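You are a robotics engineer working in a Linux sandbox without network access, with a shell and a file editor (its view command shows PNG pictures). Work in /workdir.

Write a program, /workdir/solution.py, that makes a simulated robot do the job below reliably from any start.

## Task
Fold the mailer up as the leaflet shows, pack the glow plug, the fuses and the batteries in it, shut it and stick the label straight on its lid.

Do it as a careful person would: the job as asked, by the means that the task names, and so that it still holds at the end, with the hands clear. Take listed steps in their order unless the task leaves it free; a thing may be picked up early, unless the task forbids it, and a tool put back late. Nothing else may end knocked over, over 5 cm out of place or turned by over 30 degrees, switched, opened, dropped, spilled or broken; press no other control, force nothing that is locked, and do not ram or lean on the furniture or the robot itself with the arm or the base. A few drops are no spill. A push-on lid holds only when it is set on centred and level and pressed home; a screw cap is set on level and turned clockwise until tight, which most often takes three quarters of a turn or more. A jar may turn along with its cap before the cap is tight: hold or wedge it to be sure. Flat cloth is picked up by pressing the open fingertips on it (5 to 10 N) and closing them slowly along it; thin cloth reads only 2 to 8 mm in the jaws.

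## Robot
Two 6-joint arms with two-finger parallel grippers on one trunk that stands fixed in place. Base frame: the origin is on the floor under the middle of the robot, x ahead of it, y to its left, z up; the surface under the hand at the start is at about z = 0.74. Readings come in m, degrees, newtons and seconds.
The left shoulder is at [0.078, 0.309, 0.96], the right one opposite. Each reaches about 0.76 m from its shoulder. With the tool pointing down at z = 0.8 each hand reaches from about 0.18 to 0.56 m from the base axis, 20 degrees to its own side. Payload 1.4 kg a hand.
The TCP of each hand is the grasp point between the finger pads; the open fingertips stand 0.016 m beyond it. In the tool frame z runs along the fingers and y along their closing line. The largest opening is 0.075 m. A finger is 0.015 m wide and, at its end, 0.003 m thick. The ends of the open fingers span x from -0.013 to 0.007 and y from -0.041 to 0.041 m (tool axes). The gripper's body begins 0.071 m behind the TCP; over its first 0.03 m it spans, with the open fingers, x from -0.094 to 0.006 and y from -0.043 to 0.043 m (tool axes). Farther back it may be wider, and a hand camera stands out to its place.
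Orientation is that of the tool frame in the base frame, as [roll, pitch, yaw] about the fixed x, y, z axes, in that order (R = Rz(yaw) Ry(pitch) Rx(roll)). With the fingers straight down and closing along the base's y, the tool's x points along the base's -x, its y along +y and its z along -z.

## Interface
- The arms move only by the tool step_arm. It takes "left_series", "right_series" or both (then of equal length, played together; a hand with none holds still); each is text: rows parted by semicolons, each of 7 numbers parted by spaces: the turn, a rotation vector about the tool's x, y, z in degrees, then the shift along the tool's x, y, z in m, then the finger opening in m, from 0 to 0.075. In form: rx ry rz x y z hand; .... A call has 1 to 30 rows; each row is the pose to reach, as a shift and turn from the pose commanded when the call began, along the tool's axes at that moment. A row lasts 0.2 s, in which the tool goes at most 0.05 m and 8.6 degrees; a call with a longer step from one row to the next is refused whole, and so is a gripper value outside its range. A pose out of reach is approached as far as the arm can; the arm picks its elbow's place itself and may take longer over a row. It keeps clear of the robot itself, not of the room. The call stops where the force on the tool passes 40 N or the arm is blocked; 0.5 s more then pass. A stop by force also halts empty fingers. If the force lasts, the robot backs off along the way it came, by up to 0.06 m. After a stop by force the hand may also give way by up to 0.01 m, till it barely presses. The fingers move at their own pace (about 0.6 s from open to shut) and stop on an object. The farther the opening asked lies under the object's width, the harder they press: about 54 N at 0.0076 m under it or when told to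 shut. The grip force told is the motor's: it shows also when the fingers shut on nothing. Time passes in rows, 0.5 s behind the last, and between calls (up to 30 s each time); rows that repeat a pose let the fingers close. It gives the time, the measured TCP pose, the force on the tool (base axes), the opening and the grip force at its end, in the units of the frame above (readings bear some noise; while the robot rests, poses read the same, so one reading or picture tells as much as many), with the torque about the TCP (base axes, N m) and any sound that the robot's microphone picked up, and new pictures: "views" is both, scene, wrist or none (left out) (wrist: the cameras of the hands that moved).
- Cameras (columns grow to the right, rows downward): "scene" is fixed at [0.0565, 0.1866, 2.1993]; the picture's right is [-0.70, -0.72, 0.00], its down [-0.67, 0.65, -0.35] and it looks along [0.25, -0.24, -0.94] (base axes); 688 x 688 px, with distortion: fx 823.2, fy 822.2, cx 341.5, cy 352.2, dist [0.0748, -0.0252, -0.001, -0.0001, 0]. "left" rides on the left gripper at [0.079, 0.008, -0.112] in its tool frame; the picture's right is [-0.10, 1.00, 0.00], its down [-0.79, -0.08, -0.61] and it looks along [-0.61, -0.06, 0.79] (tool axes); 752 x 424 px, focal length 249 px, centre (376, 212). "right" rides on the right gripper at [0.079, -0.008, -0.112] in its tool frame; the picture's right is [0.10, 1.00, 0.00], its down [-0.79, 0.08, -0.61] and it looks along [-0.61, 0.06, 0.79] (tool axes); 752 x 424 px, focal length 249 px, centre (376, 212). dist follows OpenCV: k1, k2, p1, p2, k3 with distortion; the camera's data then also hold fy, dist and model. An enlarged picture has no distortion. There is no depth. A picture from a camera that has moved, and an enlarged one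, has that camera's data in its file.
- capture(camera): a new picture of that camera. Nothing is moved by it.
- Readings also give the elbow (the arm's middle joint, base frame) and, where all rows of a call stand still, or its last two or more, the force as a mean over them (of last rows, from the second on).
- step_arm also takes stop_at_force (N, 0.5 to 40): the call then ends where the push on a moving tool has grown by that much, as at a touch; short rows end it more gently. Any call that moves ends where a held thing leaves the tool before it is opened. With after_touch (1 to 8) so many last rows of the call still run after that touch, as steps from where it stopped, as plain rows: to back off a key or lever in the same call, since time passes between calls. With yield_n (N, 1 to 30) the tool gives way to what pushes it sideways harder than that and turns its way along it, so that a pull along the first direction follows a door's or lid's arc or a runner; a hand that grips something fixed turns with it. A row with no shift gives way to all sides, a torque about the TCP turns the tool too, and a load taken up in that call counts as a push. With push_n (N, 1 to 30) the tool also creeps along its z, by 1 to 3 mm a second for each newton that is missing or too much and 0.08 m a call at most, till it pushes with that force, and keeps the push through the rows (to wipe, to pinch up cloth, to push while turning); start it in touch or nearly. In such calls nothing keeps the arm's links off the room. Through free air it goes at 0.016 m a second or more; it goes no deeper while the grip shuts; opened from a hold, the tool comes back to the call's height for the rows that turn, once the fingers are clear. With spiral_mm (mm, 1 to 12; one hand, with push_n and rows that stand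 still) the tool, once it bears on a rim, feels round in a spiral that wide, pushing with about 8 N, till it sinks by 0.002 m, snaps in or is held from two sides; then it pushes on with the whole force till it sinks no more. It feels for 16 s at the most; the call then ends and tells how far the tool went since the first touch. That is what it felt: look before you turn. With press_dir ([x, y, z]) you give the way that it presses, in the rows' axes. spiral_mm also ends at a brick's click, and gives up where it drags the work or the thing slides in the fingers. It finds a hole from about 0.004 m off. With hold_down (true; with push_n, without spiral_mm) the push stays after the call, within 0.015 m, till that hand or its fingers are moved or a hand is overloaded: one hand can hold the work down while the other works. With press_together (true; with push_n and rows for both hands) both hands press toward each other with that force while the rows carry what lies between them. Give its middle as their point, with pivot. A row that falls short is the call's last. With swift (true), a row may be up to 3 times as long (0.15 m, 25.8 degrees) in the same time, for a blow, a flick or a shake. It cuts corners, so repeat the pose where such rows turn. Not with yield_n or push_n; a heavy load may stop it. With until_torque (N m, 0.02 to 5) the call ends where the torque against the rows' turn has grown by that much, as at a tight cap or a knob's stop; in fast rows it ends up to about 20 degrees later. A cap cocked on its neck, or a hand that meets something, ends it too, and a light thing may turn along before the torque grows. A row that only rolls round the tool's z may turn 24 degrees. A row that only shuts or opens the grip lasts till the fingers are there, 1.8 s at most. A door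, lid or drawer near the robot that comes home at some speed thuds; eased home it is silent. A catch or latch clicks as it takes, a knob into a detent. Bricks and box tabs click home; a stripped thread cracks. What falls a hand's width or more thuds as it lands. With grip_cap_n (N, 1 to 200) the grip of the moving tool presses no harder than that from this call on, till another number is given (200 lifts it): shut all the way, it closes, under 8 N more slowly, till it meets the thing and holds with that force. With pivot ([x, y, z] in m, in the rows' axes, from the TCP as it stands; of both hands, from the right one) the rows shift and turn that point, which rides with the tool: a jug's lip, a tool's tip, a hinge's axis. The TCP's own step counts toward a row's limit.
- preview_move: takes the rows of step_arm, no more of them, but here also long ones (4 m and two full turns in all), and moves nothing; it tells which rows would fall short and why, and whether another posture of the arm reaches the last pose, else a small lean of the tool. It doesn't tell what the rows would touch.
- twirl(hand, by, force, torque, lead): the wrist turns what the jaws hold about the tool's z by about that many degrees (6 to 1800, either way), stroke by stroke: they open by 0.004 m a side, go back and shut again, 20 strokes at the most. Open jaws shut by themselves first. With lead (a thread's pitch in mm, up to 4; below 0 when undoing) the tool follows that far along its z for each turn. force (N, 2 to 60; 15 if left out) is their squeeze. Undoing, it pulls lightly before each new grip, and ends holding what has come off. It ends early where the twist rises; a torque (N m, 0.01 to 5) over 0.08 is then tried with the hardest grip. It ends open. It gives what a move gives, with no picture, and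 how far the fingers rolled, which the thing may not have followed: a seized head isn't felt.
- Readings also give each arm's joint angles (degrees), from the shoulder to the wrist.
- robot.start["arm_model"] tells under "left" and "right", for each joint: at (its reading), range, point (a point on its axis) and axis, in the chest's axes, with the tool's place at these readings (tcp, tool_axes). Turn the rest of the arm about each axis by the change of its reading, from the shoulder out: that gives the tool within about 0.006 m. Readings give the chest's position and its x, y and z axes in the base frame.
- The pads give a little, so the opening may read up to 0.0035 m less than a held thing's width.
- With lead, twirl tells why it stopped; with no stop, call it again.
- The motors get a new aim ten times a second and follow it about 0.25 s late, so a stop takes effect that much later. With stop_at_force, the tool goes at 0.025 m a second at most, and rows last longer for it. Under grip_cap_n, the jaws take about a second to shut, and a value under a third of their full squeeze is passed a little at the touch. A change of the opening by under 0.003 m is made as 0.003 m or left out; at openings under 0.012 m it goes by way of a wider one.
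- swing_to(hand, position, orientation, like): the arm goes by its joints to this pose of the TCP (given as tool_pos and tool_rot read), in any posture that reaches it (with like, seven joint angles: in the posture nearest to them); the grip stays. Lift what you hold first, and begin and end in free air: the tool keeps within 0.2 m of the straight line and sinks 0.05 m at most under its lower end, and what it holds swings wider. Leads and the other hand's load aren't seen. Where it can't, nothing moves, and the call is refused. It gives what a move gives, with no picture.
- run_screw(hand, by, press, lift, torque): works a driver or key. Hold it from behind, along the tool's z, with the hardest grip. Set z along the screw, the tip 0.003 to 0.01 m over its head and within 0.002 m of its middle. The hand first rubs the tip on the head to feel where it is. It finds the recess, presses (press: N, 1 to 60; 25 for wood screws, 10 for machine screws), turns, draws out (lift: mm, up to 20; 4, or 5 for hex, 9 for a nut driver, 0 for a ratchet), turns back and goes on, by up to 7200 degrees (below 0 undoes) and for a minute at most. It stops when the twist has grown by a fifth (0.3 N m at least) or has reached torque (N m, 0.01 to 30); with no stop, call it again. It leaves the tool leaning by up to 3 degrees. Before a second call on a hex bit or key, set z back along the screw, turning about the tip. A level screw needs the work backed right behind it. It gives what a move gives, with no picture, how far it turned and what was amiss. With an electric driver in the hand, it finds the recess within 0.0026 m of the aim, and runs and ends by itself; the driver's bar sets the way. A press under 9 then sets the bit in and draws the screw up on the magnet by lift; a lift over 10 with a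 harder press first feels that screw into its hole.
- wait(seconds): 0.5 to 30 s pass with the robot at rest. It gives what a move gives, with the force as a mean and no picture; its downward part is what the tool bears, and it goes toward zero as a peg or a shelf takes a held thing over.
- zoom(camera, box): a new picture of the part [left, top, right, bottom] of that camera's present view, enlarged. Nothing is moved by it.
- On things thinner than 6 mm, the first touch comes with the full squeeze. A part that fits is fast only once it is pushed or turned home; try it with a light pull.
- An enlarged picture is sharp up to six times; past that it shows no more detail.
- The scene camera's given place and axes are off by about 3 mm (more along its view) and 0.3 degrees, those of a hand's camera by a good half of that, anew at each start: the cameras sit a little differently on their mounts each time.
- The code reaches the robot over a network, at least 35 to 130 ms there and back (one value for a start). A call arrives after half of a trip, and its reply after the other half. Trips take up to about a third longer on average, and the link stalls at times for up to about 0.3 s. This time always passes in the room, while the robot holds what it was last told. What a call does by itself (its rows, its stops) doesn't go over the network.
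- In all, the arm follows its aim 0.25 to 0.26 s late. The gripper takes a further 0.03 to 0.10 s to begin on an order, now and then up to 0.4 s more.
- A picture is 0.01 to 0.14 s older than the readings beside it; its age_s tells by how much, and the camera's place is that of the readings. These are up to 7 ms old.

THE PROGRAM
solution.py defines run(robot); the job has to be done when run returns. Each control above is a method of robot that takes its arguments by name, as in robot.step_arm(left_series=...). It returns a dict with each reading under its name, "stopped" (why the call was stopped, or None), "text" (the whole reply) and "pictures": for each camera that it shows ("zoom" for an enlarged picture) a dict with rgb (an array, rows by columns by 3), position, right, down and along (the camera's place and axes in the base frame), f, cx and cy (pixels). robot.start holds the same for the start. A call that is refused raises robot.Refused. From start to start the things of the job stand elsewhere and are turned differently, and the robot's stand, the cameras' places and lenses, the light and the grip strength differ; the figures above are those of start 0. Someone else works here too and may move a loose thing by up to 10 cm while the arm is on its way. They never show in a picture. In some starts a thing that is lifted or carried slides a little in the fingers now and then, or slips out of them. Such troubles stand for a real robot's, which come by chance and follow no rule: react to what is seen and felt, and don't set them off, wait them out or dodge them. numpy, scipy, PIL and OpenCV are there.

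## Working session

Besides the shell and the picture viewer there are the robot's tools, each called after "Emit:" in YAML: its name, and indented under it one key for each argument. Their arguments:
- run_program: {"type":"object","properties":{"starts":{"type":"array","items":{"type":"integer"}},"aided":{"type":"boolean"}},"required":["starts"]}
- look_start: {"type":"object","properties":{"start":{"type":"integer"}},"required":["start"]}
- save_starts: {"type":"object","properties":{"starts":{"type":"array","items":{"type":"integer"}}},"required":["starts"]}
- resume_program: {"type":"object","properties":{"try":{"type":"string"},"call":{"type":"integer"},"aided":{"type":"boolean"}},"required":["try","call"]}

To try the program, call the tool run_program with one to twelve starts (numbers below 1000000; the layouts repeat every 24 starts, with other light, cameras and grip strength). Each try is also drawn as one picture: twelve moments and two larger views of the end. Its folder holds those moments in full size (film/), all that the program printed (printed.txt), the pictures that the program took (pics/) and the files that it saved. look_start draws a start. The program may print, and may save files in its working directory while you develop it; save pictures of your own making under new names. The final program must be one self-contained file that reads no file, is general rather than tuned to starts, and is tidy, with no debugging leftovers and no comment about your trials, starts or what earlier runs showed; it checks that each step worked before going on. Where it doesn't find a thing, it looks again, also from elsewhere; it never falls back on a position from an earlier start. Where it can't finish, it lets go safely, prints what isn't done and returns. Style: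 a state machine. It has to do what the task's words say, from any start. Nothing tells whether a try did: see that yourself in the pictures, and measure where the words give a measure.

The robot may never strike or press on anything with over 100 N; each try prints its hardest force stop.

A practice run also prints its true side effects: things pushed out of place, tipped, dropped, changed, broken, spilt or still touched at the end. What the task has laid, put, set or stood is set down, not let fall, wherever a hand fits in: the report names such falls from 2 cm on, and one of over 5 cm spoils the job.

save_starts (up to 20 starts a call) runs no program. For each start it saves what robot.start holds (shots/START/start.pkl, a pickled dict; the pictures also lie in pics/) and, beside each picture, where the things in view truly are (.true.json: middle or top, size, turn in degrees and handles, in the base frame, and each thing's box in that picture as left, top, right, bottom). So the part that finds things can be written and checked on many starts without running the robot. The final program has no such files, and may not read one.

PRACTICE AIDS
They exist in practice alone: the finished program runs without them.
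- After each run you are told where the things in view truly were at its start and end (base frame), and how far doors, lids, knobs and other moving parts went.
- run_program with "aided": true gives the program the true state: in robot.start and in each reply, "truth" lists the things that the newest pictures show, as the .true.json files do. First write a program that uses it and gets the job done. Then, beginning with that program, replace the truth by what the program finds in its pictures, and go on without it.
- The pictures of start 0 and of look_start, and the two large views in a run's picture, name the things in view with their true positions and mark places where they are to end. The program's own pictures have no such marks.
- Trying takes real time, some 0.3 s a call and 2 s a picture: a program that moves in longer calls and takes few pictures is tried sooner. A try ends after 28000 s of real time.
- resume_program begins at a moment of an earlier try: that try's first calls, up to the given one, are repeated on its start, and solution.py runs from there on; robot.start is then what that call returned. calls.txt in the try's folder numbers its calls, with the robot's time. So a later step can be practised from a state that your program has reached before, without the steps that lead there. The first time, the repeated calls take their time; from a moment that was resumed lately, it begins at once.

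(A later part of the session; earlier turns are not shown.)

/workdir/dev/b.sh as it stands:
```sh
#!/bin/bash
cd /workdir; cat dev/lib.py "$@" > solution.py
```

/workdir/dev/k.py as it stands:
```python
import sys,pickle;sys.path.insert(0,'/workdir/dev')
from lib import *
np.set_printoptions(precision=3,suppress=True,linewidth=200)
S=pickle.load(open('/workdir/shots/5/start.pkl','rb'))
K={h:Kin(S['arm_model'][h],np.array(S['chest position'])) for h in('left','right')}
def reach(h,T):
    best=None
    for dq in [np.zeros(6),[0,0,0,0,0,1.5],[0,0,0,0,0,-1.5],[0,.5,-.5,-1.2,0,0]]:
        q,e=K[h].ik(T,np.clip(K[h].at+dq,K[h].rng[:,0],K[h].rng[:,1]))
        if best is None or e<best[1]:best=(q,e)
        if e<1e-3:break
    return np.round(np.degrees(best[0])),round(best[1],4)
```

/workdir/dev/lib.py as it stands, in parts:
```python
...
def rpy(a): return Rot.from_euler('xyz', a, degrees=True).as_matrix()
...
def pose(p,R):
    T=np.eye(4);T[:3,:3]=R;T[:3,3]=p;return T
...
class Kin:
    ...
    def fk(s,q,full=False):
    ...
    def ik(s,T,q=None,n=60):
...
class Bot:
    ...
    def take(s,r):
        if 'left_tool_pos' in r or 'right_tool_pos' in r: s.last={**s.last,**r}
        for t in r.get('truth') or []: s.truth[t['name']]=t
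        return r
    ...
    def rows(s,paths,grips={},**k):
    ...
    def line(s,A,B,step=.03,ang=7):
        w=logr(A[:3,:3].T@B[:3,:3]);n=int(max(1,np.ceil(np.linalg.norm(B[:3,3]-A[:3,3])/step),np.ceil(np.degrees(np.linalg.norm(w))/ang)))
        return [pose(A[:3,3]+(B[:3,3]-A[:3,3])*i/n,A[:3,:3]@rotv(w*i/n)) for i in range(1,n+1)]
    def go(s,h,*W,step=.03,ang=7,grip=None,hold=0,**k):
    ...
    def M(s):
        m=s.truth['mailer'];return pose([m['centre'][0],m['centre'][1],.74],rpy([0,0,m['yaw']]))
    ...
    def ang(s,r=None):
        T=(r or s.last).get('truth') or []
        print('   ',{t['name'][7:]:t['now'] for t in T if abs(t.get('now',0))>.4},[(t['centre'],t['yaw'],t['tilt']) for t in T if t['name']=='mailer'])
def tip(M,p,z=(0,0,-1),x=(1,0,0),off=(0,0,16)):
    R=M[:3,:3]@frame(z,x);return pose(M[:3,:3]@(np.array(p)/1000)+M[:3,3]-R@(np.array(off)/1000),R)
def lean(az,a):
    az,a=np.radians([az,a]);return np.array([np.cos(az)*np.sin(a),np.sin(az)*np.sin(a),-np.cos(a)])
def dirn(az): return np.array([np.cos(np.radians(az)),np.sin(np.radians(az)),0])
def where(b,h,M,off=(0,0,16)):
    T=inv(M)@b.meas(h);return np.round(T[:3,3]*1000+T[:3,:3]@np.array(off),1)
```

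```bash
cd /workdir; cat > dev/an3.py <<'E'
exec(open('/workdir/dev/k.py').read())
import glob
for run in sorted(glob.glob('/workdir/runs/*'))[-2:]:
  log,am,ch=pickle.load(open(run+'/log.pkl','rb'))
  for h in ['left','right']:
    k=Kin(am[h],np.array(ch));E=[];TAU=[];D=[];prev=None;tags=[];FE=[]
    for tag,dq,cmd,r in log:
        qm=np.radians(np.array(r[h+'_joint angles'])[k.IDX])
        T=pose(r[h+'_tool_pos'],rpy(r[h+'_tool_rot']));FE.append((k.fk(qm)[:3,3]-T[:3,3])*1000)
        q=k.ik(T,qm)[0];qc=k.ik(cmd[h],qm)[0];J=k.fk(q,True)[1]
        E.append(np.degrees(qc-q));TAU.append(-J.T@np.r_[r[h+'_contact_force'],r[h+'_moment']]);D.append(np.degrees(q-prev) if prev is not None else q*0);prev=q;tags.append(tag)
    E,TAU,D,tags=map(np.array,(E,TAU,D,tags));m=tags=='rand'
    print(run[-8:],h,'fk err',np.mean(FE,0),np.std(FE,0))
    print(' pos dir',[(round(E[m&(D[:,j]>1),j].mean(),2).item(),round(E[m&(D[:,j]>1),j].std(),2).item()) for j in range(6)])
    print(' neg dir',[(round(E[m&(D[:,j]<-1),j].mean(),2).item(),round(E[m&(D[:,j]<-1),j].std(),2).item()) for j in range(6)])
    print(' kp',[np.round(np.polyfit(np.radians(E[:,j]),TAU[:,j],1),2).tolist() for j in range(6)])
    if h=='right' and run.endswith('t5'): print(np.round(np.c_[E,D][tags=='ramp'][::2],2));print(np.round(E[tags=='still'],2))
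E
python3 dev/an3.py
```

```text
_start29 left fk err [ 0.176 -0.116 -0.169] [0.235 0.235 0.233]
 pos dir [(0.47, 0.2), (0.96, 0.16), (0.78, 0.2), (1.05, 0.38), (1.02, 0.48), (1.11, 0.43)]
 neg dir [(-0.5, 0.13), (-1.24, 0.23), (-0.98, 0.3), (-1.26, 0.55), (-1.18, 0.39), (-0.99, 0.49)]
 kp [[19.33, -0.0], [8.67, -0.03], [46.59, 0.04], [-0.14, 0.05], [0.27, -0.01], [3.11, 0.01]]
_start29 right fk err [ 0.287 -0.122 -0.132] [0.251 0.226 0.206]
 pos dir [(0.39, 0.13), (0.95, 0.13), (0.85, 0.21), (0.95, 0.4), (1.22, 0.35), (1.02, 0.47)]
 neg dir [(-0.4, 0.14), (-1.25, 0.2), (-1.0, 0.2), (-1.16, 0.44), (-1.16, 0.37), (-0.95, 0.49)]
 kp [[20.11, 0.0], [12.0, 0.0], [41.16, -0.04], [-1.44, -0.0], [-0.23, -0.01], [3.08, -0.0]]
8_start5 left fk err [ 0.017 -0.087 -0.037] [0.256 0.187 0.24 ]
 pos dir [(0.42, 0.1), (0.95, 0.11), (0.83, 0.29), (1.06, 0.34), (1.11, 0.54), (1.0, 0.51)]
 neg dir [(-0.41, 0.16), (-1.22, 0.15), (-0.77, 0.24), (-1.36, 0.74), (-1.23, 0.45), (-1.2, 0.49)]
 kp [[18.0, -0.03], [11.14, -0.02], [41.5, -0.01], [-0.41, 0.01], [0.65, -0.0], [2.53, -0.0]]
8_start5 right fk err [-0.026 -0.134 -0.103] [0.232 0.229 0.217]
 pos dir [(0.4, 0.11), (1.0, 0.16), (0.79, 0.25), (0.88, 0.43), (1.23, 0.36), (1.02, 0.5)]
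 neg dir [(-0.49, 0.11), (-1.28, 0.23), (-0.88, 0.29), (-1.25, 0.72), (-1.33, 0.47), (-1.13, 0.53)]
 kp [[15.63, 0.02], [9.65, -0.03], [42.27, -0.06], [-0.23, 0.05], [0.2, -0.01], [2.78, 0.0]]
[[-0.54 -1.26  1.04 -0.83 -0.79 -0.57  0.    0.    0.    0.    0.   -0.  ]
 [-0.02 -0.47  0.97  0.27  0.26  0.39  0.21  0.03  0.51  0.02  0.06  0.13]
 [ 0.51  0.28  0.82  0.64  0.63  0.74  0.16  0.03  0.36  0.48  0.47  0.56]
 [ 0.59  1.11  0.43  0.73  0.76  0.82  0.23 -0.06  0.88  0.4   0.31  0.13]
 [ 0.41  1.08  0.66  0.68  0.64  0.49  0.61  0.7   0.18  0.77  0.7   0.73]
 [ 0.57  1.09  0.93  0.32  0.73  0.63  0.21  0.57  0.17  0.82  0.44  0.68]
 [ 0.13  0.73  0.32 -0.19  0.08 -0.11 -0.03  0.02 -0.02 -0.09 -0.05 -0.03]
 [-0.3  -0.06 -0.41 -0.54 -0.58 -0.66 -0.15 -0.05  0.07 -0.91 -0.4  -0.44]
 [-0.4  -0.81 -0.88 -0.67 -0.61 -0.59 -0.64 -0.02 -0.33 -0.48 -0.89 -0.72]
 [-0.4  -1.55 -0.51 -0.99 -0.75 -0.69 -0.44 -0.08 -0.71 -0.39 -0.54 -0.38]
 [-0.55 -1.47 -0.7  -0.94 -0.75 -0.46 -0.35 -0.62 -0.22 -0.7  -0.69 -0.81]
 [-0.52 -1.17 -1.2  -0.63 -0.76 -0.59 -0.54 -0.74 -0.06 -0.92 -0.66 -0.71]
 [-0.45 -1.33 -0.75 -0.96 -0.81 -0.68 -0.36 -0.57 -0.17 -0.64 -0.49 -0.22]
 [-0.31 -1.43 -0.79 -1.01 -0.74 -0.44 -0.6  -0.39 -0.37 -0.78 -0.67 -0.74]
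 [ 0.07 -1.02 -0.3  -0.31  0.09  0.28  0.04 -0.02  0.02  0.01 -0.02 -0.06]
 [ 0.54 -0.27  0.52  0.74  0.65  0.65  0.06  0.06  0.01  0.08  0.5   0.58]
 [ 0.6   0.49  0.88  0.7   0.75  0.62  0.32  0.02  0.08  0.83  0.46  0.61]]
[[ 0.57  0.95  0.83 -1.1  -0.94  2.33]
 [ 0.33  0.86  0.79 -0.56 -0.59  0.19]
 [ 0.34  0.84  0.78 -0.59 -0.5   0.31]
 [ 0.32  0.86  0.72 -0.55 -0.5   0.29]]
```

```bash
cd /workdir; cat > dev/e4.py <<'E'
import pickle
def run(robot):
    b=Bot(robot);b.take(robot.start);rng=np.random.default_rng(1);log=[];M=b.M()
    C={'left':lambda p:tip(M,np.array([-200,150,0])+p,lean(20,20),dirn(200)),'right':lambda p:tip(M,np.array([60,0,0])+p,lean(180,10),dirn(-30))}
    for h in C: b.go(h,C[h]([0,0,30]),grip=0)
    for i in range(50):
        p=[0,0,-25] if i==0 else rng.uniform([-18,-18,-32],[18,18,-20])
        b.rows({h:(b.line(b.cmd[h],C[h](p),.02)+[C[h](p)]*6)[:6] for h in C})
        log.append(('c',p,{h:b.cmd[h].copy() for h in C},{k:v for k,v in b.last.items() if k not in('pictures','truth','text','arm_model')}))
    pickle.dump((log,robot.start['arm_model'],robot.start['chest position']),open('log.pkl','wb'))
E
dev/b.sh dev/e4.py
```

```text
(no output)
```

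Emit:
run_program:
  starts: [5]
  aided: true

```text
start 5: the program ran to its end; ended at 95 s after 52 calls; force stops 0; side effects: order mailer is still touched; picture: runs/009_start5/film.png
truly, at the start (base frame, m): mailer middle [0.384, -0.03, 0.741], turned -87.0 degrees; glow plug middle [0.316, 0.297, 0.749], turned -17.0 degrees; mailer inside top [0.388, -0.03, 0.743], turned -87.0 degrees; fuses middle [0.569, 0.198, 0.748], turned -48.0 degrees; batteries middle [0.426, 0.321, 0.748], turned -30.0 degrees; label middle [0.497, -0.377, 0.815], turned -55.0 degrees; mailer front wall middle [0.298, -0.035, 0.741], turned to 0.0 degrees (shut 90.0, open 0.0); mailer right front ear middle [0.306, -0.149, 0.741], turned to -0.0 degrees (shut 90.0, open 0.0); mailer left inner wall middle [0.373, 0.156, 0.741], turned to 0.0 degrees (shut 90.0, open 0.0); mailer right outer wall middle [0.391, -0.152, 0.741], turned to -0.0 degrees (shut 90.0, open 0.0); mailer left wall top middle [0.375, 0.125, 0.741], turned to 0.0 degrees (shut 90.0, open 0.0); mailer right wall top middle [0.392, -0.185, 0.741], turned to 0.0 degrees (shut 90.0, open 0.0); mailer left outer wall middle [0.377, 0.092, 0.741], turned to -0.0 degrees (shut 90.0, open 0.0); mailer right inner wall middle [0.394, -0.216, 0.741], turned to 0.0 degrees (shut 90.0, open 0.0); mailer back wall middle [0.469, -0.025, 0.741], turned to -0.0 degrees (shut 90.0, open 0.0); mailer right back ear middle [0.474, -0.14, 0.741], turned to 0.0 degrees (shut 90.0, open 0.0)
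truly, at the end (base frame, m): mailer middle [0.384, -0.03, 0.741], turned -87.0 degrees; glow plug middle [0.316, 0.297, 0.749], turned -17.0 degrees; mailer inside top [0.388, -0.03, 0.743], turned -87.0 degrees; fuses middle [0.569, 0.198, 0.748], turned -48.0 degrees; batteries middle [0.426, 0.321, 0.748], turned -30.0 degrees; label middle [0.497, -0.377, 0.815], turned -55.0 degrees; mailer right outer wall middle [0.391, -0.152, 0.741], turned to 0.0 degrees (shut 90.0, open 0.0); mailer right wall top middle [0.393, -0.184, 0.741], turned to -0.0 degrees (shut 90.0, open 0.0); mailer right back ear middle [0.475, -0.14, 0.741], turned to 0.0 degrees (shut 90.0, open 0.0); mailer right front ear middle [0.306, -0.149, 0.742], turned to 0.0 degrees (shut 90.0, open 0.0); mailer left lid wing middle [0.548, 0.083, 0.742], turned to -0.0 degrees (shut 90.0, open 0.0); mailer back wall middle [0.469, -0.025, 0.741], turned to 0.0 degrees (shut 90.0, open 0.0); mailer front wall middle [0.299, -0.035, 0.741], turned to 0.0 degrees (shut 90.0, open 0.0); mailer left back ear middle [0.461, 0.09, 0.742], turned to -0.0 degrees (shut 90.0, open 0.0); mailer right inner wall middle [0.395, -0.216, 0.741], turned to -0.0 degrees (shut 90.0, open 0.0); mailer left inner wall middle [0.373, 0.156, 0.741], turned to 0.0 degrees (shut 90.0, open 0.0)
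truly, parts that move: mailer front wall turns from 90 (shut) to 0 (open) degrees: 0 at the start, 0 to 0 on the way, 0 at the end; mailer right front ear turns from 90 (shut) to 0 (open) degrees: -0 at the start, -0 to -0 on the way, 0 at the end; mailer left inner wall turns from 90 (shut) to 0 (open) degrees: 0 at the start, 0 to 0 on the way, 0 at the end; mailer right outer wall turns from 90 (shut) to 0 (open) degrees: -0 at the start, -0 to -0 on the way, 0 at the end; mailer left wall top turns from 90 (shut) to 0 (open) degrees: 0 at the start, 0 to 0 on the way, 0 at the end; mailer right wall top turns from 90 (shut) to 0 (open) degrees: 0 at the start, 0 to 0 on the way, -0 at the end; mailer left outer wall turns from 90 (shut) to 0 (open) degrees: -0 at the start, -0 to -0 on the way, -0 at the end; mailer right inner wall turns from 90 (shut) to 0 (open) degrees: 0 at the start, 0 to 0 on the way, -0 at the end
```

```bash
cd /workdir; cat > dev/an4.py <<'E'
exec(open('/workdir/dev/k.py').read())
import glob
for run in sorted(glob.glob('/workdir/runs/*'))[-1:]:
  log,am,ch=pickle.load(open(run+'/log.pkl','rb'))
  for h in ['left','right']:
    k=Kin(am[h],np.array(ch));E=[];TAU=[];X=[]
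    for tag,dq,cmd,r in log:
        qm=np.radians(np.array(r[h+'_joint angles'])[k.IDX])
        T=pose(r[h+'_tool_pos'],rpy(r[h+'_tool_rot']))
        q=k.ik(T,qm)[0];qc=k.ik(cmd[h],qm)[0];J=k.fk(q,True)[1];F=r.get(h+'_mean force',r[h+'_contact_force'])
        E.append(np.degrees(qc-q));TAU.append(-J.T@np.r_[F,r[h+'_moment']]);X.append(np.r_[dq,(T@[0,0,.016,1])[:3]*1000,F,r[h+'_moment']])
    E,TAU=map(np.array,(E,TAU))
    print(' kp',[np.round(np.polyfit(np.radians(E[:,j]),TAU[:,j],1),2).tolist() for j in range(6)],[round(np.corrcoef(E[:,j],TAU[:,j])[0,1],2).item() for j in range(6)],E.std(0),E.mean(0))
    print(np.round(np.array(X)[::8],1))
E
python3 dev/an4.py
```

```text
 kp [[50.68, 0.09], [-61.7, 7.59], [82.12, 0.31], [15.71, 0.24], [13.47, 0.08], [8.53, -0.04]] [0.94, -0.55, 0.97, 0.4, 0.88, 0.61] [0.714 0.627 1.12  1.534 1.019 0.706] [ 0.191  3.099  0.761 -3.153 -0.428 -0.541]
[[  0.    0.  -25.  526.2 179.3 741.3  -2.8   1.2  10.9   0.    0.   -0. ]
 [ -7.9  -0.5 -20.2 526.4 181.4 741.8  -6.3   0.4   7.5   0.   -0.    0. ]
 [  0.3   0.4 -23.  525.7 178.9 741.4  -6.6   1.8   8.9   0.   -0.   -0. ]
 [ 16.7 -12.6 -26.2 525.5 177.  741.2   1.4   3.2  12.4   0.1   0.2  -0. ]
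 [-17.8  -8.6 -26.9 526.7 182.5 741.7  -0.3  -1.1  11.9   0.1   0.1   0.1]
 [ -2.8   5.9 -26.5 526.9 180.9 740.7  -7.9   1.4  10.5   0.1   0.    0.1]
 [ -0.4 -10.3 -30.4 526.4 179.1 741.1   0.5   0.2  13.3   0.1   0.1   0. ]]
 kp [[48.72, -0.02], [-35.46, 6.9], [85.97, -0.13], [14.89, 0.23], [12.07, 0.04], [7.26, -0.03]] [0.95, -0.28, 0.98, 0.46, 0.9, 0.84] [0.717 0.489 0.944 1.434 1.397 0.835] [-0.106  3.545  1.186 -4.389  0.192 -0.804]
[[  0.    0.  -25.  387.8 -87.3 742.6  -2.1  -0.7  11.1  -0.1   0.1   0. ]
 [ -7.9  -0.5 -20.2 386.5 -85.3 743.   -4.2  -3.4  11.4  -0.   -0.    0. ]
 [  0.3   0.4 -23.  388.  -87.4 742.8  -4.5  -1.8  12.7  -0.1   0.   -0. ]
 [ 16.7 -12.6 -26.2 388.3 -88.6 742.9   0.4   2.2  15.   -0.1   0.   -0.1]
 [-17.8  -8.6 -26.9 386.6 -84.2 742.6  -3.1  -5.3  14.8  -0.    0.    0. ]
 [ -2.8   5.9 -26.5 388.6 -87.  742.5  -5.1  -2.6  14.7  -0.1   0.1   0. ]
 [ -0.4 -10.3 -30.4 386.8 -85.1 742.6   1.3  -0.7  17.8  -0.    0.1   0. ]]
```

```bash
cd /workdir
cat >> dev/lib.py <<'E'
KP=np.array([80,80,80,13,13,10.]);FR=np.radians([.45,1.1,.85,.65,.65,.65]);BI=np.radians([0,-.14,-.03,0,0,0])
class Soft(Bot):
    def __init__(s,robot):
        super().__init__(robot);s.take(robot.start)
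        s.K={h:Kin(robot.start['arm_model'][h],np.array(robot.start['chest position'])) for h in s.cmd}
        s.des={h:s.cmd[h].copy() for h in s.cmd};s.q={h:s.K[h].ik(s.cmd[h],s.joints(h))[0] for h in s.cmd};s.sg={h:np.zeros(6) for h in s.cmd};s.F={h:np.zeros(3) for h in s.cmd}
    def joints(s,h): return np.radians(np.array(s.last[h+'_joint angles'])[Kin.IDX])
    def cmds(s,h,P,Fs):
        out=[]
        for T,F in zip(P,Fs):
            q,e=s.K[h].ik(T,s.q[h])
            if e>.002: print('IK',h,round(e,4),np.round(np.degrees(q)))
            s.sg[h]=np.clip(s.sg[h]+(q-s.q[h])/np.radians(.05),-1,1);s.q[h]=q
            X,J,_=s.K[h].fk(q,True);w=np.r_[F,np.cross(X[:3,2]*.016,F)]
            out.append(s.K[h].fk(q+FR*s.sg[h]+BI+J.T@w/KP));s.des[h]=T;s.F[h]=np.array(F,float)
        return out
    def mv(s,h,*W,step=.025,ang=5,grip=None,hold=0,n=1,**k):
        P=[];Fs=[];A=s.des[h];Fa=s.F[h]
        for B in W:
            B,Fb=B if isinstance(B,tuple) else (B,np.zeros(3))
            L=s.line(A,B,step,ang)
            if len(L)<n: L=s.line(A,B,np.linalg.norm(A[:3,3]-B[:3,3])/n+1e-9,ang);L+=[B]*(n-len(L))
            P+=L;Fs+=[Fa+(Fb-Fa)*(i+1)/len(L) for i in range(len(L))];A=B;Fa=np.array(Fb,float)
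        P+=[A]*hold;Fs+=[Fa]*hold;C=s.cmds(h,P,Fs)
        for i in range(0,len(C),30):
            kk=dict(k)
            if i+30<len(P): kk.pop('views',None)
            r=s.rows({h:C[i:i+30]},{} if grip is None else {h:grip},**kk)
            if r['stopped']:break
        return r
E
cat > dev/e5.py <<'E'
def run(robot):
    b=Soft(robot);M=b.M();f=lambda *v:M[:3,:3]@np.array(v,float)
    L=lambda p:tip(M,p,lean(0,30),dirn(180))
    def rep(t,h='right'): print(t,where(b,h,M),np.round(M[:3,:3].T@b.last[h+'_contact_force'],1),end='');b.ang()
    b.mv('right',tip(M,[50,-124,40],lean(90,10),dirn(0)),grip=0)
    b.mv('left',L([-55,0,40]),L([-55,0,12]),grip=0)
    b.mv('left',L([-55,0,5]),(L([-55,0,5]),f(0,0,-15)),n=2);rep('hold','left')
    for a in [10,25,40]:
        R=lambda p:tip(M,p,lean(90,a),dirn(0))
        M=b.M()
        b.mv('right',R([50,-124,30]),R([50,-124,8]));rep('above')
        b.mv('right',R([50,-124,1]),(R([50,-124,1]),f(0,0,-2)),n=2);rep('down')
        z=where(b,'right',M)[2]
        b.mv('right',(R([50,-123,z]),f(0,2,-2)),(R([50,-114,z]),f(0,3,-2)),(R([50,-114,z]),f(0,7,-2)),step=.003,views='wrist');rep('push')
        y=where(b,'right',M)[1]
        for th in [3,8,16,28]:
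            t=np.radians(th)
            b.mv('right',(R([50,y+58*(1-np.cos(t)),z+58*np.sin(t)]),f(0,6*np.cos(t),.5-6*np.sin(t))),step=.003);rep(th)
        if b.truth['mailer front wall']['now']>10: break
    else: return
    for y,z in [(-95,25),(-80,25),(-60,30),(-80,30),(-100,30)]:
        b.mv('right',R([50,y,z]),step=.008);rep((y,z))
    b.take(robot.capture(camera='right'))
E
dev/b.sh dev/e5.py
```

```text
(no output)
```

Emit:
run_program:
  starts: [5]
  aided: true

```text
start 5: the program ran to its end; ended at 41 s after 24 calls; force stops 0; side effects: order mailer is still touched; picture: runs/010_start5/film.png
truly, at the start (base frame, m): mailer middle [0.384, -0.03, 0.741], turned -87.0 degrees; glow plug middle [0.316, 0.297, 0.749], turned -17.0 degrees; mailer inside top [0.388, -0.03, 0.743], turned -87.0 degrees; fuses middle [0.569, 0.198, 0.748], turned -48.0 degrees; batteries middle [0.426, 0.321, 0.748], turned -30.0 degrees; label middle [0.497, -0.377, 0.815], turned -55.0 degrees; mailer front wall middle [0.298, -0.035, 0.741], turned to 0.0 degrees (shut 90.0, open 0.0); mailer right front ear middle [0.306, -0.149, 0.741], turned to -0.0 degrees (shut 90.0, open 0.0); mailer left inner wall middle [0.373, 0.156, 0.741], turned to 0.0 degrees (shut 90.0, open 0.0); mailer right outer wall middle [0.391, -0.152, 0.741], turned to -0.0 degrees (shut 90.0, open 0.0); mailer left wall top middle [0.375, 0.125, 0.741], turned to 0.0 degrees (shut 90.0, open 0.0); mailer right wall top middle [0.392, -0.185, 0.741], turned to 0.0 degrees (shut 90.0, open 0.0); mailer left outer wall middle [0.377, 0.092, 0.741], turned to -0.0 degrees (shut 90.0, open 0.0); mailer right inner wall middle [0.394, -0.216, 0.741], turned to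 0.0 degrees (shut 90.0, open 0.0); mailer back wall middle [0.469, -0.025, 0.741], turned to -0.0 degrees (shut 90.0, open 0.0); mailer right back ear middle [0.474, -0.14, 0.741], turned to 0.0 degrees (shut 90.0, open 0.0)
truly, at the end (base frame, m): mailer middle [0.386, -0.03, 0.741], turned -86.0 degrees; glow plug middle [0.316, 0.297, 0.749], turned -17.0 degrees; mailer inside top [0.39, -0.03, 0.743], turned -86.0 degrees; fuses middle [0.569, 0.198, 0.748], turned -48.0 degrees; batteries middle [0.426, 0.321, 0.748], turned -30.0 degrees; label middle [0.497, -0.377, 0.815], turned -55.0 degrees; mailer left outer wall middle [0.376, 0.092, 0.742], turned to 0.0 degrees (shut 90.0, open 0.0); mailer left wall top middle [0.374, 0.124, 0.742], turned to -0.0 degrees (shut 90.0, open 0.0); mailer left back ear middle [0.461, 0.091, 0.742], turned to 0.0 degrees (shut 90.0, open 0.0); mailer left front ear middle [0.293, 0.077, 0.742], turned to 0.0 degrees (shut 90.0, open 0.0); mailer back wall middle [0.471, -0.024, 0.741], turned to 0.0 degrees (shut 90.0, open 0.0); mailer front wall middle [0.301, -0.037, 0.741], turned to 0.0 degrees (shut 90.0, open 0.0); mailer right front ear middle [0.311, -0.151, 0.742], turned to 0.0 degrees (shut 90.0, open 0.0); mailer left inner wall middle [0.371, 0.156, 0.742], turned to -0.0 degrees (shut 90.0, open 0.0); mailer right outer wall middle [0.395, -0.153, 0.742], turned to 0.0 degrees (shut 90.0, open 0.0); mailer right wall top middle [0.398, -0.185, 0.742], turned to 0.0 degrees (shut 90.0, open 0.0)
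truly, parts that move: mailer front wall turns from 90 (shut) to 0 (open) degrees: 0 at the start, 0 to 1.2 on the way, 0 at the end; mailer right front ear turns from 90 (shut) to 0 (open) degrees: -0 at the start, -0 to -0 on the way, 0 at the end; mailer left inner wall turns from 90 (shut) to 0 (open) degrees: 0 at the start, 0 to 0 on the way, -0 at the end; mailer right outer wall turns from 90 (shut) to 0 (open) degrees: -0 at the start, -0 to -0 on the way, 0 at the end; mailer left wall top turns from 90 (shut) to 0 (open) degrees: 0 at the start, 0 to 0 on the way, -0 at the end; mailer right wall top turns from 90 (shut) to 0 (open) degrees: 0 at the start, 0 to 0 on the way, 0 at the end; mailer left outer wall turns from 90 (shut) to 0 (open) degrees: -0 at the start, -0 to -0 on the way, 0 at the end; mailer right inner wall turns from 90 (shut) to 0 (open) degrees: 0 at the start, 0 to 0 on the way, 0 at the end
hold [-56.9  -2.8   5.4] [-3.3  0.2 22.1]    {} [([0.384, -0.03, 0.741], -87.0, 0)]
above [  56.4 -128.5    7.9] [0.  0.8 0.7]    {} [([0.384, -0.03, 0.741], -87.0, 0)]
down [  51.9 -125.4    1. ] [-0.2  0.2  5.9]    {} [([0.384, -0.03, 0.741], -87.0, 0)]
push [  51.3 -113.4    1.4] [ 1.6 -7.   2.4]    {} [([0.385, -0.03, 0.741], -86.0, 0)]
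3 [  50.9 -112.7    2.4] [-0.3 -4.8 -3.4]    {} [([0.385, -0.03, 0.741], -86.0, 0)]
8 [ 44.  -97.8  12.5] [ 0.1 -0.6 -2.2]    {'front wall': 1.2} [([0.386, -0.03, 0.741], -86.0, 0)]
16 [ 37.3 -84.8  22.5] [-0.6  0.  -2.1]    {'front wall': 1.2} [([0.386, -0.03, 0.741], -86.0, 0)]
28 [ 41.  -83.8  32.2] [-0.6 -1.  -1.9]    {'front wall': 1.2} [([0.386, -0.03, 0.741], -86.0, 0)]
above [  55.7 -128.5    7.9] [1.  0.9 1.1]    {'front wall': 1.2} [([0.386, -0.03, 0.741], -86.0, 0)]
down [  53.1 -126.7    1.7] [0.  0.1 6.2]    {'front wall': 1.2} [([0.386, -0.03, 0.741], -86.0, 0)]
push [  48.  -111.7    4.7] [ 2.2 -9.3  5.2]    {} [([0.386, -0.03, 0.741], -86.0, 0)]
3 [ 35.6 -89.9  16.1] [-0.7 -0.2 -2.6]    {} [([0.386, -0.03, 0.741], -86.0, 0)]
8 [ 36.  -89.7  19.4] [-0.2 -0.6 -3. ]    {} [([0.386, -0.03, 0.741], -86.0, 0)]
16 [ 38.9 -89.4  27. ] [ 0.3 -0.  -2.5]    {} [([0.386, -0.03, 0.741], -86.0, 0)]
28 [ 42.6 -88.2  35.8] [ 0.1 -0.8 -1.7]    {} [([0.386, -0.03, 0.741], -86.0, 0)]
above [  52.1 -118.9   28.9] [-0.2  0.2  2.1]    {} [([0.386, -0.03, 0.741], -86.0, 0)]
down [  51.7 -118.1   28.7] [-0.1  0.6  1.3]    {} [([0.386, -0.03, 0.741], -86.0, 0)]
push [ 44.5 -92.4  62.7] [ 1.5 -2.3  1.9]    {} [([0.386, -0.03, 0.741], -86.0, 0)]
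3 [ 44.9 -66.8  72. ] [ 1.9 -2.5  1.8]    {} [([0.386, -0.03, 0.741], -86.0, 0)]
8 [ 43.5 -64.5  76.5] [ 0.5 -1.1 -2.2]    {} [([0.386, -0.03, 0.741], -86.0, 0)]
16 [ 45.5 -63.7  82.4] [-0.3 -0.7 -2.9]    {} [([0.386, -0.03, 0.741], -86.0, 0)]
28 [ 46.7 -62.4  88.8] [-0.9 -1.6 -1.8]    {} [([0.386, -0.03, 0.741], -86.0, 0)]
```

```bash
cd /workdir; head -8 $(ls -d runs/*|tail -1)/printed.txt
```

```text
hold [-56.9  -2.8   5.4] [-3.3  0.2 22.1]    {} [([0.384, -0.03, 0.741], -87.0, 0)]
above [  56.4 -128.5    7.9] [0.  0.8 0.7]    {} [([0.384, -0.03, 0.741], -87.0, 0)]
down [  51.9 -125.4    1. ] [-0.2  0.2  5.9]    {} [([0.384, -0.03, 0.741], -87.0, 0)]
push [  51.3 -113.4    1.4] [ 1.6 -7.   2.4]    {} [([0.385, -0.03, 0.741], -86.0, 0)]
3 [  50.9 -112.7    2.4] [-0.3 -4.8 -3.4]    {} [([0.385, -0.03, 0.741], -86.0, 0)]
8 [ 44.  -97.8  12.5] [ 0.1 -0.6 -2.2]    {'front wall': 1.2} [([0.386, -0.03, 0.741], -86.0, 0)]
16 [ 37.3 -84.8  22.5] [-0.6  0.  -2.1]    {'front wall': 1.2} [([0.386, -0.03, 0.741], -86.0, 0)]
28 [ 41.  -83.8  32.2] [-0.6 -1.  -1.9]    {'front wall': 1.2} [([0.386, -0.03, 0.741], -86.0, 0)]
```

```bash
cd /workdir; cat > dev/e5.py <<'E'
def run(robot):
    import os
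    v=int(os.getcwd().split('start')[-1])//24 if 'start' in os.getcwd() else 0
    print(os.getcwd(),v,time.ctime())
    b=Soft(robot);M=b.M();f=lambda *v:M[:3,:3]@np.array(v,float)
    def rep(t,h='right'): print(t,where(b,h,M),np.round(M[:3,:3].T@b.last[h+'_contact_force'],1),end='');b.ang()
    if v<2:
        L=lambda p:tip(M,p,lean(0,30),dirn(180));hp=[-55,0]
        R=lambda r,z:tip(M,[93+r,0,z],lean(180,[8,0][v]),dirn(-90));r0=121.5;u=f(-1,0,0);N=[6,10][v];get=lambda:where(b,'right',M)[0]-93
    else:
        L=lambda p:tip(M,p,lean(-45,35),dirn(135));hp=[10,10]
        R=lambda r,z:tip(M,[30,-56.6-r,z],lean(90,3),dirn(0));r0=58;u=f(0,1,0);N=14;get=lambda:-where(b,'right',M)[1]-56.6
    Z=np.array([0,0,1.])
    b.mv('right',R(r0+9,60),R(r0+9,8),grip=0)
    b.mv('left',L(hp+[40]),L(hp+[12]),grip=0)
    b.mv('left',L(hp+[5]),(L(hp+[5]),-Z*18),n=2);rep('hold','left')
    b.mv('right',R(r0+9,0),(R(r0+9,0),-2*Z),n=2);rep('down')
    z=where(b,'right',M)[2]
    b.mv('right',(R(r0+8,z),2*u-2*Z),(R(r0,z),3*u-2*Z),(R(r0,z),N*u-3*Z),step=.003,views='wrist');rep('push')
    r=get()
    for th in [1.5,3,6,12,24]:
        t=np.radians(th)
        b.mv('right',(R(r-r0*(1-np.cos(t)),z+r0*np.sin(t)),N*(u*np.cos(t)-Z*np.sin(t))),step=.003);rep(th)
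    b.mv('right',R(r0+15,z+r0*np.sin(t)));rep('off')
    b.take(robot.capture(camera='right'))
    print(time.ctime())
E
dev/b.sh dev/e5.py
```

```text
(no output)
```

Emit:
run_program:
  starts: [5,29,53]
  aided: true

```text
start 5: the program ran to its end; ended at 21 s after 12 calls; force stops 0; side effects: order mailer is still touched; picture: runs/011_start5/film.png
truly, at the start (base frame, m): mailer middle [0.384, -0.03, 0.741], turned -87.0 degrees; glow plug middle [0.316, 0.297, 0.749], turned -17.0 degrees; mailer inside top [0.388, -0.03, 0.743], turned -87.0 degrees; fuses middle [0.569, 0.198, 0.748], turned -48.0 degrees; batteries middle [0.426, 0.321, 0.748], turned -30.0 degrees; label middle [0.497, -0.377, 0.815], turned -55.0 degrees; mailer front wall middle [0.298, -0.035, 0.741], turned to 0.0 degrees (shut 90.0, open 0.0); mailer right front ear middle [0.306, -0.149, 0.741], turned to -0.0 degrees (shut 90.0, open 0.0); mailer left inner wall middle [0.373, 0.156, 0.741], turned to 0.0 degrees (shut 90.0, open 0.0); mailer right outer wall middle [0.391, -0.152, 0.741], turned to -0.0 degrees (shut 90.0, open 0.0); mailer left wall top middle [0.375, 0.125, 0.741], turned to 0.0 degrees (shut 90.0, open 0.0); mailer right wall top middle [0.392, -0.185, 0.741], turned to 0.0 degrees (shut 90.0, open 0.0); mailer left outer wall middle [0.377, 0.092, 0.741], turned to -0.0 degrees (shut 90.0, open 0.0); mailer right inner wall middle [0.394, -0.216, 0.741], turned to 0.0 degrees (shut 90.0, open 0.0); mailer back wall middle [0.469, -0.025, 0.741], turned to -0.0 degrees (shut 90.0, open 0.0); mailer right back ear middle [0.474, -0.14, 0.741], turned to 0.0 degrees (shut 90.0, open 0.0)
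truly, at the end (base frame, m): mailer middle [0.384, -0.03, 0.741], turned -87.0 degrees; glow plug middle [0.316, 0.297, 0.749], turned -17.0 degrees; mailer inside top [0.388, -0.03, 0.743], turned -87.0 degrees; fuses middle [0.569, 0.198, 0.748], turned -48.0 degrees; batteries middle [0.426, 0.321, 0.748], turned -30.0 degrees; label middle [0.497, -0.377, 0.815], turned -55.0 degrees; mailer left outer wall middle [0.377, 0.092, 0.742], turned to 0.0 degrees (shut 90.0, open 0.0); mailer right inner wall middle [0.394, -0.216, 0.742], turned to -0.2 degrees (shut 90.0, open 0.0); mailer left wall top middle [0.375, 0.125, 0.742], turned to -0.0 degrees (shut 90.0, open 0.0); mailer right wall top middle [0.392, -0.185, 0.742], turned to -0.4 degrees (shut 90.0, open 0.0); mailer left front ear middle [0.293, 0.08, 0.742], turned to 0.0 degrees (shut 90.0, open 0.0); mailer left back ear middle [0.461, 0.089, 0.742], turned to 0.0 degrees (shut 90.0, open 0.0); mailer front wall middle [0.298, -0.035, 0.742], turned to 0.0 degrees (shut 90.0, open 0.0); mailer back wall middle [0.469, -0.025, 0.742], turned to 0.0 degrees (shut 90.0, open 0.0); mailer left inner wall middle [0.373, 0.156, 0.742], turned to -0.0 degrees (shut 90.0, open 0.0); mailer right outer wall middle [0.391, -0.152, 0.742], turned to 0.5 degrees (shut 90.0, open 0.0)
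truly, parts that move: mailer front wall turns from 90 (shut) to 0 (open) degrees: 0 at the start, 0 to 0 on the way, 0 at the end; mailer right front ear turns from 90 (shut) to 0 (open) degrees: -0 at the start, -0 to -0 on the way, -0 at the end; mailer left inner wall turns from 90 (shut) to 0 (open) degrees: 0 at the start, 0 to 0 on the way, -0 at the end; mailer right outer wall turns from 90 (shut) to 0 (open) degrees: -0 at the start, -0 to 5.6 on the way, 0.5 at the end; mailer left wall top turns from 90 (shut) to 0 (open) degrees: 0 at the start, 0 to 0 on the way, -0 at the end; mailer right wall top turns from 90 (shut) to 0 (open) degrees: 0 at the start, -0.4 to 4.4 on the way, -0.4 at the end; mailer left outer wall turns from 90 (shut) to 0 (open) degrees: -0 at the start, -0 to -0 on the way, 0 at the end; mailer right inner wall turns from 90 (shut) to 0 (open) degrees: 0 at the start, -0.2 to 4 on the way, -0.2 at the end
/workdir/runs/011_start5 0 Mon Dec 28 17:39:24 2026
hold [-58.7  -4.7   4.8] [-3.1 -0.8 23.4]    {} [([0.384, -0.03, 0.741], -87.0, 0)]
down [223.9  -1.5  -0.7] [0.  0.6 2.1]    {} [([0.384, -0.03, 0.741], -87.0, 0)]
push [219.4  -1.6  -0.9] [8.9 0.  7.9]    {} [([0.384, -0.03, 0.741], -87.0, 0)]
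1.5 [213.1  -1.4   1.5] [ 2.9 -0.9 -2.2]    {'right outer wall': 0.6} [([0.384, -0.03, 0.741], -87.0, 0)]
3 [213.1  -1.7   2.2] [ 3.3  0.  -0.8]    {'right outer wall': 0.9} [([0.384, -0.03, 0.741], -87.0, 0)]
6 [212.3  -1.8   9.3] [ 4.5 -0.  -2.2]    {'right inner wall': 1.2, 'right wall top': 1.5, 'right outer wall': 2.8} [([0.384, -0.03, 0.741], -87.0, 0)]
12 [210.6  -1.8  20.7] [ 3.7  0.6 -1.8]    {'right inner wall': 4.0, 'right wall top': 4.4, 'right outer wall': 5.6} [([0.384, -0.03, 0.741], -87.0, 0)]
24 [187.   -3.3  45.2] [-0.  -0.5 -1.7]    {'right outer wall': 0.5} [([0.384, -0.03, 0.741], -87.0, 0)]
off [ 2.232e+02 -2.000e-01  4.710e+01] [ 1.6  1.4 -1.5]    {'right outer wall': 0.5} [([0.384, -0.03, 0.741], -87.0, 0)]
Mon Dec 28 17:39:58 2026

start 29: the program ran to its end; ended at 22 s after 12 calls; force stops 0; side effects: order mailer is still touched; picture: runs/011_start29/film.png
truly, at the start (base frame, m): mailer middle [0.384, -0.03, 0.741], turned -87.0 degrees; glow plug middle [0.316, 0.297, 0.749], turned -17.0 degrees; mailer inside top [0.388, -0.03, 0.743], turned -87.0 degrees; fuses middle [0.569, 0.198, 0.748], turned -48.0 degrees; batteries middle [0.426, 0.321, 0.748], turned -30.0 degrees; label middle [0.497, -0.377, 0.815], turned -55.0 degrees; mailer left inner wall middle [0.373, 0.156, 0.741], turned to 0.0 degrees (shut 90.0, open 0.0); mailer left wall top middle [0.375, 0.125, 0.741], turned to 0.0 degrees (shut 90.0, open 0.0); mailer left outer wall middle [0.377, 0.092, 0.741], turned to -0.0 degrees (shut 90.0, open 0.0); mailer front wall middle [0.298, -0.035, 0.741], turned to 0.0 degrees (shut 90.0, open 0.0); mailer left back ear middle [0.461, 0.089, 0.741], turned to 0.0 degrees (shut 90.0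, open 0.0); mailer left front ear middle [0.293, 0.08, 0.741], turned to -0.0 degrees (shut 90.0, open 0.0); mailer right front ear middle [0.306, -0.149, 0.741], turned to -0.0 degrees (shut 90.0, open 0.0); mailer right outer wall middle [0.391, -0.152, 0.741], turned to -0.0 degrees (shut 90.0, open 0.0); mailer left lid wing middle [0.548, 0.083, 0.741], turned to 0.0 degrees (shut 90.0, open 0.0); mailer right wall top middle [0.392, -0.185, 0.741], turned to 0.0 degrees (shut 90.0, open 0.0)
truly, at the end (base frame, m): mailer middle [0.384, -0.03, 0.741], turned -87.0 degrees; glow plug middle [0.316, 0.297, 0.749], turned -17.0 degrees; mailer inside top [0.388, -0.03, 0.743], turned -87.0 degrees; fuses middle [0.569, 0.198, 0.748], turned -48.0 degrees; batteries middle [0.426, 0.321, 0.748], turned -30.0 degrees; label middle [0.497, -0.377, 0.815], turned -55.0 degrees; mailer left outer wall middle [0.377, 0.092, 0.741], turned to 0.0 degrees (shut 90.0, open 0.0); mailer right inner wall middle [0.394, -0.215, 0.749], turned to 6.5 degrees (shut 90.0, open 0.0); mailer left wall top middle [0.375, 0.125, 0.742], turned to -0.0 degrees (shut 90.0, open 0.0); mailer right wall top middle [0.392, -0.184, 0.742], turned to 7.6 degrees (shut 90.0, open 0.0); mailer left back ear middle [0.461, 0.09, 0.741], turned to 0.0 degrees (shut 90.0, open 0.0); mailer left front ear middle [0.293, 0.08, 0.741], turned to 0.0 degrees (shut 90.0, open 0.0); mailer back wall middle [0.469, -0.025, 0.741], turned to 0.0 degrees (shut 90.0, open 0.0); mailer front wall middle [0.298, -0.035, 0.741], turned to 0.0 degrees (shut 90.0, open 0.0); mailer right outer wall middle [0.391, -0.152, 0.741], turned to -0.0 degrees (shut 90.0, open 0.0); mailer left inner wall middle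 [0.373, 0.156, 0.742], turned to -0.0 degrees (shut 90.0, open 0.0)
truly, parts that move: mailer left inner wall turns from 90 (shut) to 0 (open) degrees: 0 at the start, 0 to 0 on the way, -0 at the end; mailer left wall top turns from 90 (shut) to 0 (open) degrees: 0 at the start, 0 to 0 on the way, -0 at the end; mailer left outer wall turns from 90 (shut) to 0 (open) degrees: -0 at the start, -0 to -0 on the way, 0 at the end; mailer front wall turns from 90 (shut) to 0 (open) degrees: 0 at the start, 0 to 0 on the way, 0 at the end; mailer left back ear turns from 90 (shut) to 0 (open) degrees: 0 at the start, 0 to 0 on the way, 0 at the end; mailer left front ear turns from 90 (shut) to 0 (open) degrees: -0 at the start, -0 to -0 on the way, 0 at the end; mailer right front ear turns from 90 (shut) to 0 (open) degrees: -0 at the start, -0 to -0 on the way, -0 at the end; mailer right outer wall turns from 90 (shut) to 0 (open) degrees: -0 at the start, -0 to -0 on the way, -0 at the end
/workdir/runs/011_start29 1 Mon Dec 28 17:39:24 2026
hold [-59.1  -4.7   4.4] [-2.4 -0.4 25.2]    {} [([0.384, -0.03, 0.741], -87.0, 0)]
down [224.7  -1.   -1. ] [-0.7 -1.8  5.3]    {} [([0.384, -0.03, 0.741], -87.0, 0)]
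push [211.4  -0.   -1. ] [10.6 -2.9  1.4]    {} [([0.384, -0.03, 0.741], -87.0, 0)]
1.5 [211.    0.5   1.3] [ 9.8  0.1 -2.2]    {'right inner wall': 0.6} [([0.384, -0.03, 0.741], -87.0, 0)]
3 [211.    0.5   3.5] [10.4 -0.  -1.7]    {'right inner wall': 1.7, 'right wall top': 1.5} [([0.384, -0.03, 0.741], -87.0, 0)]
6 [210.    0.5  10.1] [10.2 -0.1 -1. ]    {'right inner wall': 4.9, 'right wall top': 4.7} [([0.384, -0.03, 0.741], -87.0, 0)]
12 [206.6   0.4  22.8] [ 8.8 -0.2 -0.5]    {'right inner wall': 11.3, 'right wall top': 11.3} [([0.384, -0.03, 0.741], -87.0, 0)]
24 [191.7   0.5  46.3] [ 5.9 -0.8  1.6]    {'right inner wall': 23.2, 'right wall top': 26.7} [([0.384, -0.03, 0.741], -87.0, 0)]
off [225.2  -2.5  45. ] [ 0.1  3.9 -1.9]    {'right inner wall': 6.5, 'right wall top': 7.6} [([0.384, -0.03, 0.741], -87.0, 0)]
Mon Dec 28 17:40:00 2026

start 53: the program crashed; ended at 10 s after 5 calls; force stops 0; side effects: none; picture: runs/011_start53/film.png
truly, at the start (base frame, m): mailer middle [0.384, -0.03, 0.741], turned -87.0 degrees; glow plug middle [0.316, 0.297, 0.749], turned -17.0 degrees; mailer inside top [0.388, -0.03, 0.743], turned -87.0 degrees; fuses middle [0.569, 0.198, 0.748], turned -48.0 degrees; batteries middle [0.426, 0.321, 0.748], turned -30.0 degrees; label middle [0.498, -0.377, 0.815], turned -55.0 degrees; mailer right front ear middle [0.306, -0.149, 0.741], turned to -0.0 degrees (shut 90.0, open 0.0); mailer left front ear middle [0.293, 0.08, 0.741], turned to -0.0 degrees (shut 90.0, open 0.0); mailer left inner wall middle [0.373, 0.156, 0.741], turned to 0.0 degrees (shut 90.0, open 0.0); mailer left wall top middle [0.375, 0.125, 0.741], turned to 0.0 degrees (shut 90.0, open 0.0); mailer front wall middle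 [0.298, -0.035, 0.741], turned to 0.0 degrees (shut 90.0, open 0.0); mailer left outer wall middle [0.376, 0.092, 0.741], turned to -0.0 degrees (shut 90.0, open 0.0); mailer right outer wall middle [0.391, -0.152, 0.741], turned to -0.0 degrees (shut 90.0, open 0.0); mailer right wall top middle [0.392, -0.185, 0.741], turned to 0.0 degrees (shut 90.0, open 0.0); mailer right inner wall middle [0.394, -0.216, 0.741], turned to 0.0 degrees (shut 90.0, open 0.0); mailer left back ear middle [0.461, 0.09, 0.741], turned to 0.0 degrees (shut 90.0, open 0.0)
truly, at the end (base frame, m): mailer middle [0.384, -0.03, 0.741], turned -87.0 degrees; glow plug middle [0.316, 0.297, 0.749], turned -17.0 degrees; mailer inside top [0.388, -0.03, 0.743], turned -87.0 degrees; fuses middle [0.569, 0.198, 0.748], turned -48.0 degrees; batteries middle [0.426, 0.321, 0.748], turned -30.0 degrees; label middle [0.498, -0.377, 0.815], turned -55.0 degrees; mailer front wall middle [0.298, -0.035, 0.741], turned to 0.0 degrees (shut 90.0, open 0.0); mailer right front ear middle [0.306, -0.149, 0.741], turned to -0.0 degrees (shut 90.0, open 0.0); mailer left front ear middle [0.293, 0.08, 0.741], turned to -0.0 degrees (shut 90.0, open 0.0); mailer right outer wall middle [0.391, -0.152, 0.741], turned to -0.0 degrees (shut 90.0, open 0.0); mailer left outer wall middle [0.376, 0.092, 0.741], turned to -0.0 degrees (shut 90.0, open 0.0); mailer left wall top middle [0.375, 0.125, 0.741], turned to 0.0 degrees (shut 90.0, open 0.0); mailer right wall top middle [0.392, -0.185, 0.741], turned to 0.0 degrees (shut 90.0, open 0.0); mailer left inner wall middle [0.373, 0.156, 0.741], turned to 0.0 degrees (shut 90.0, open 0.0); mailer right inner wall middle [0.394, -0.216, 0.741], turned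 to 0.0 degrees (shut 90.0, open 0.0); mailer back wall middle [0.469, -0.025, 0.741], turned to -0.0 degrees (shut 90.0, open 0.0)
truly, parts that move: mailer right front ear turns from 90 (shut) to 0 (open) degrees: -0 at the start, -0 to -0 on the way, -0 at the end; mailer left front ear turns from 90 (shut) to 0 (open) degrees: -0 at the start, -0 to -0 on the way, -0 at the end; mailer left inner wall turns from 90 (shut) to 0 (open) degrees: 0 at the start, 0 to 0 on the way, 0 at the end; mailer left wall top turns from 90 (shut) to 0 (open) degrees: 0 at the start, 0 to 0 on the way, 0 at the end; mailer front wall turns from 90 (shut) to 0 (open) degrees: 0 at the start, 0 to 0 on the way, 0 at the end; mailer left outer wall turns from 90 (shut) to 0 (open) degrees: -0 at the start, -0 to -0 on the way, -0 at the end; mailer right outer wall turns from 90 (shut) to 0 (open) degrees: -0 at the start, -0 to -0 on the way, -0 at the end; mailer right wall top turns from 90 (shut) to 0 (open) degrees: 0 at the start, 0 to 0 on the way, 0 at the end
/workdir/runs/011_start53 2 Mon Dec 28 17:39:24 2026
hold [-129.5  -99.8  128.9] [1.2 2.7 0.4]    {} [([0.384, -0.03, 0.741], -87.0, 0)]
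down [  32.1 -125.8    0.9] [ 0.5 -0.   6.3]    {} [([0.384, -0.03, 0.741], -87.0, 0)]
Traceback (most recent call last):
  File "solution.py", line 144, in run
    b.mv('right',(R(r0+8,z),2*u-2*Z),(R(r0,z),3*u-2*Z),(R(r0,z),N*u-3*Z),step=.003,views='wrist');rep('push')
    ~~~~^^^^^^^^^^^^^^^^^^^^^^^^^^^^^^^^^^^^^^^^^^^^^^^^^^^^^^^^^^^^^^^^^^^^^^^^^^^^^^^^^^^^^^^^^
  File "solution.py", line 123, in mv
    r=s.rows({h:C[i:i+30]},{} if grip is None else {h:grip},**kk)
  File "solution.py", line 60, in rows
    r=s.take(s.r.step_arm(**a,**k))
             ~~~~~~~~~~~~^^^^^^^^^
Refused: row 5 steps farther than a row can; nothing moved
```

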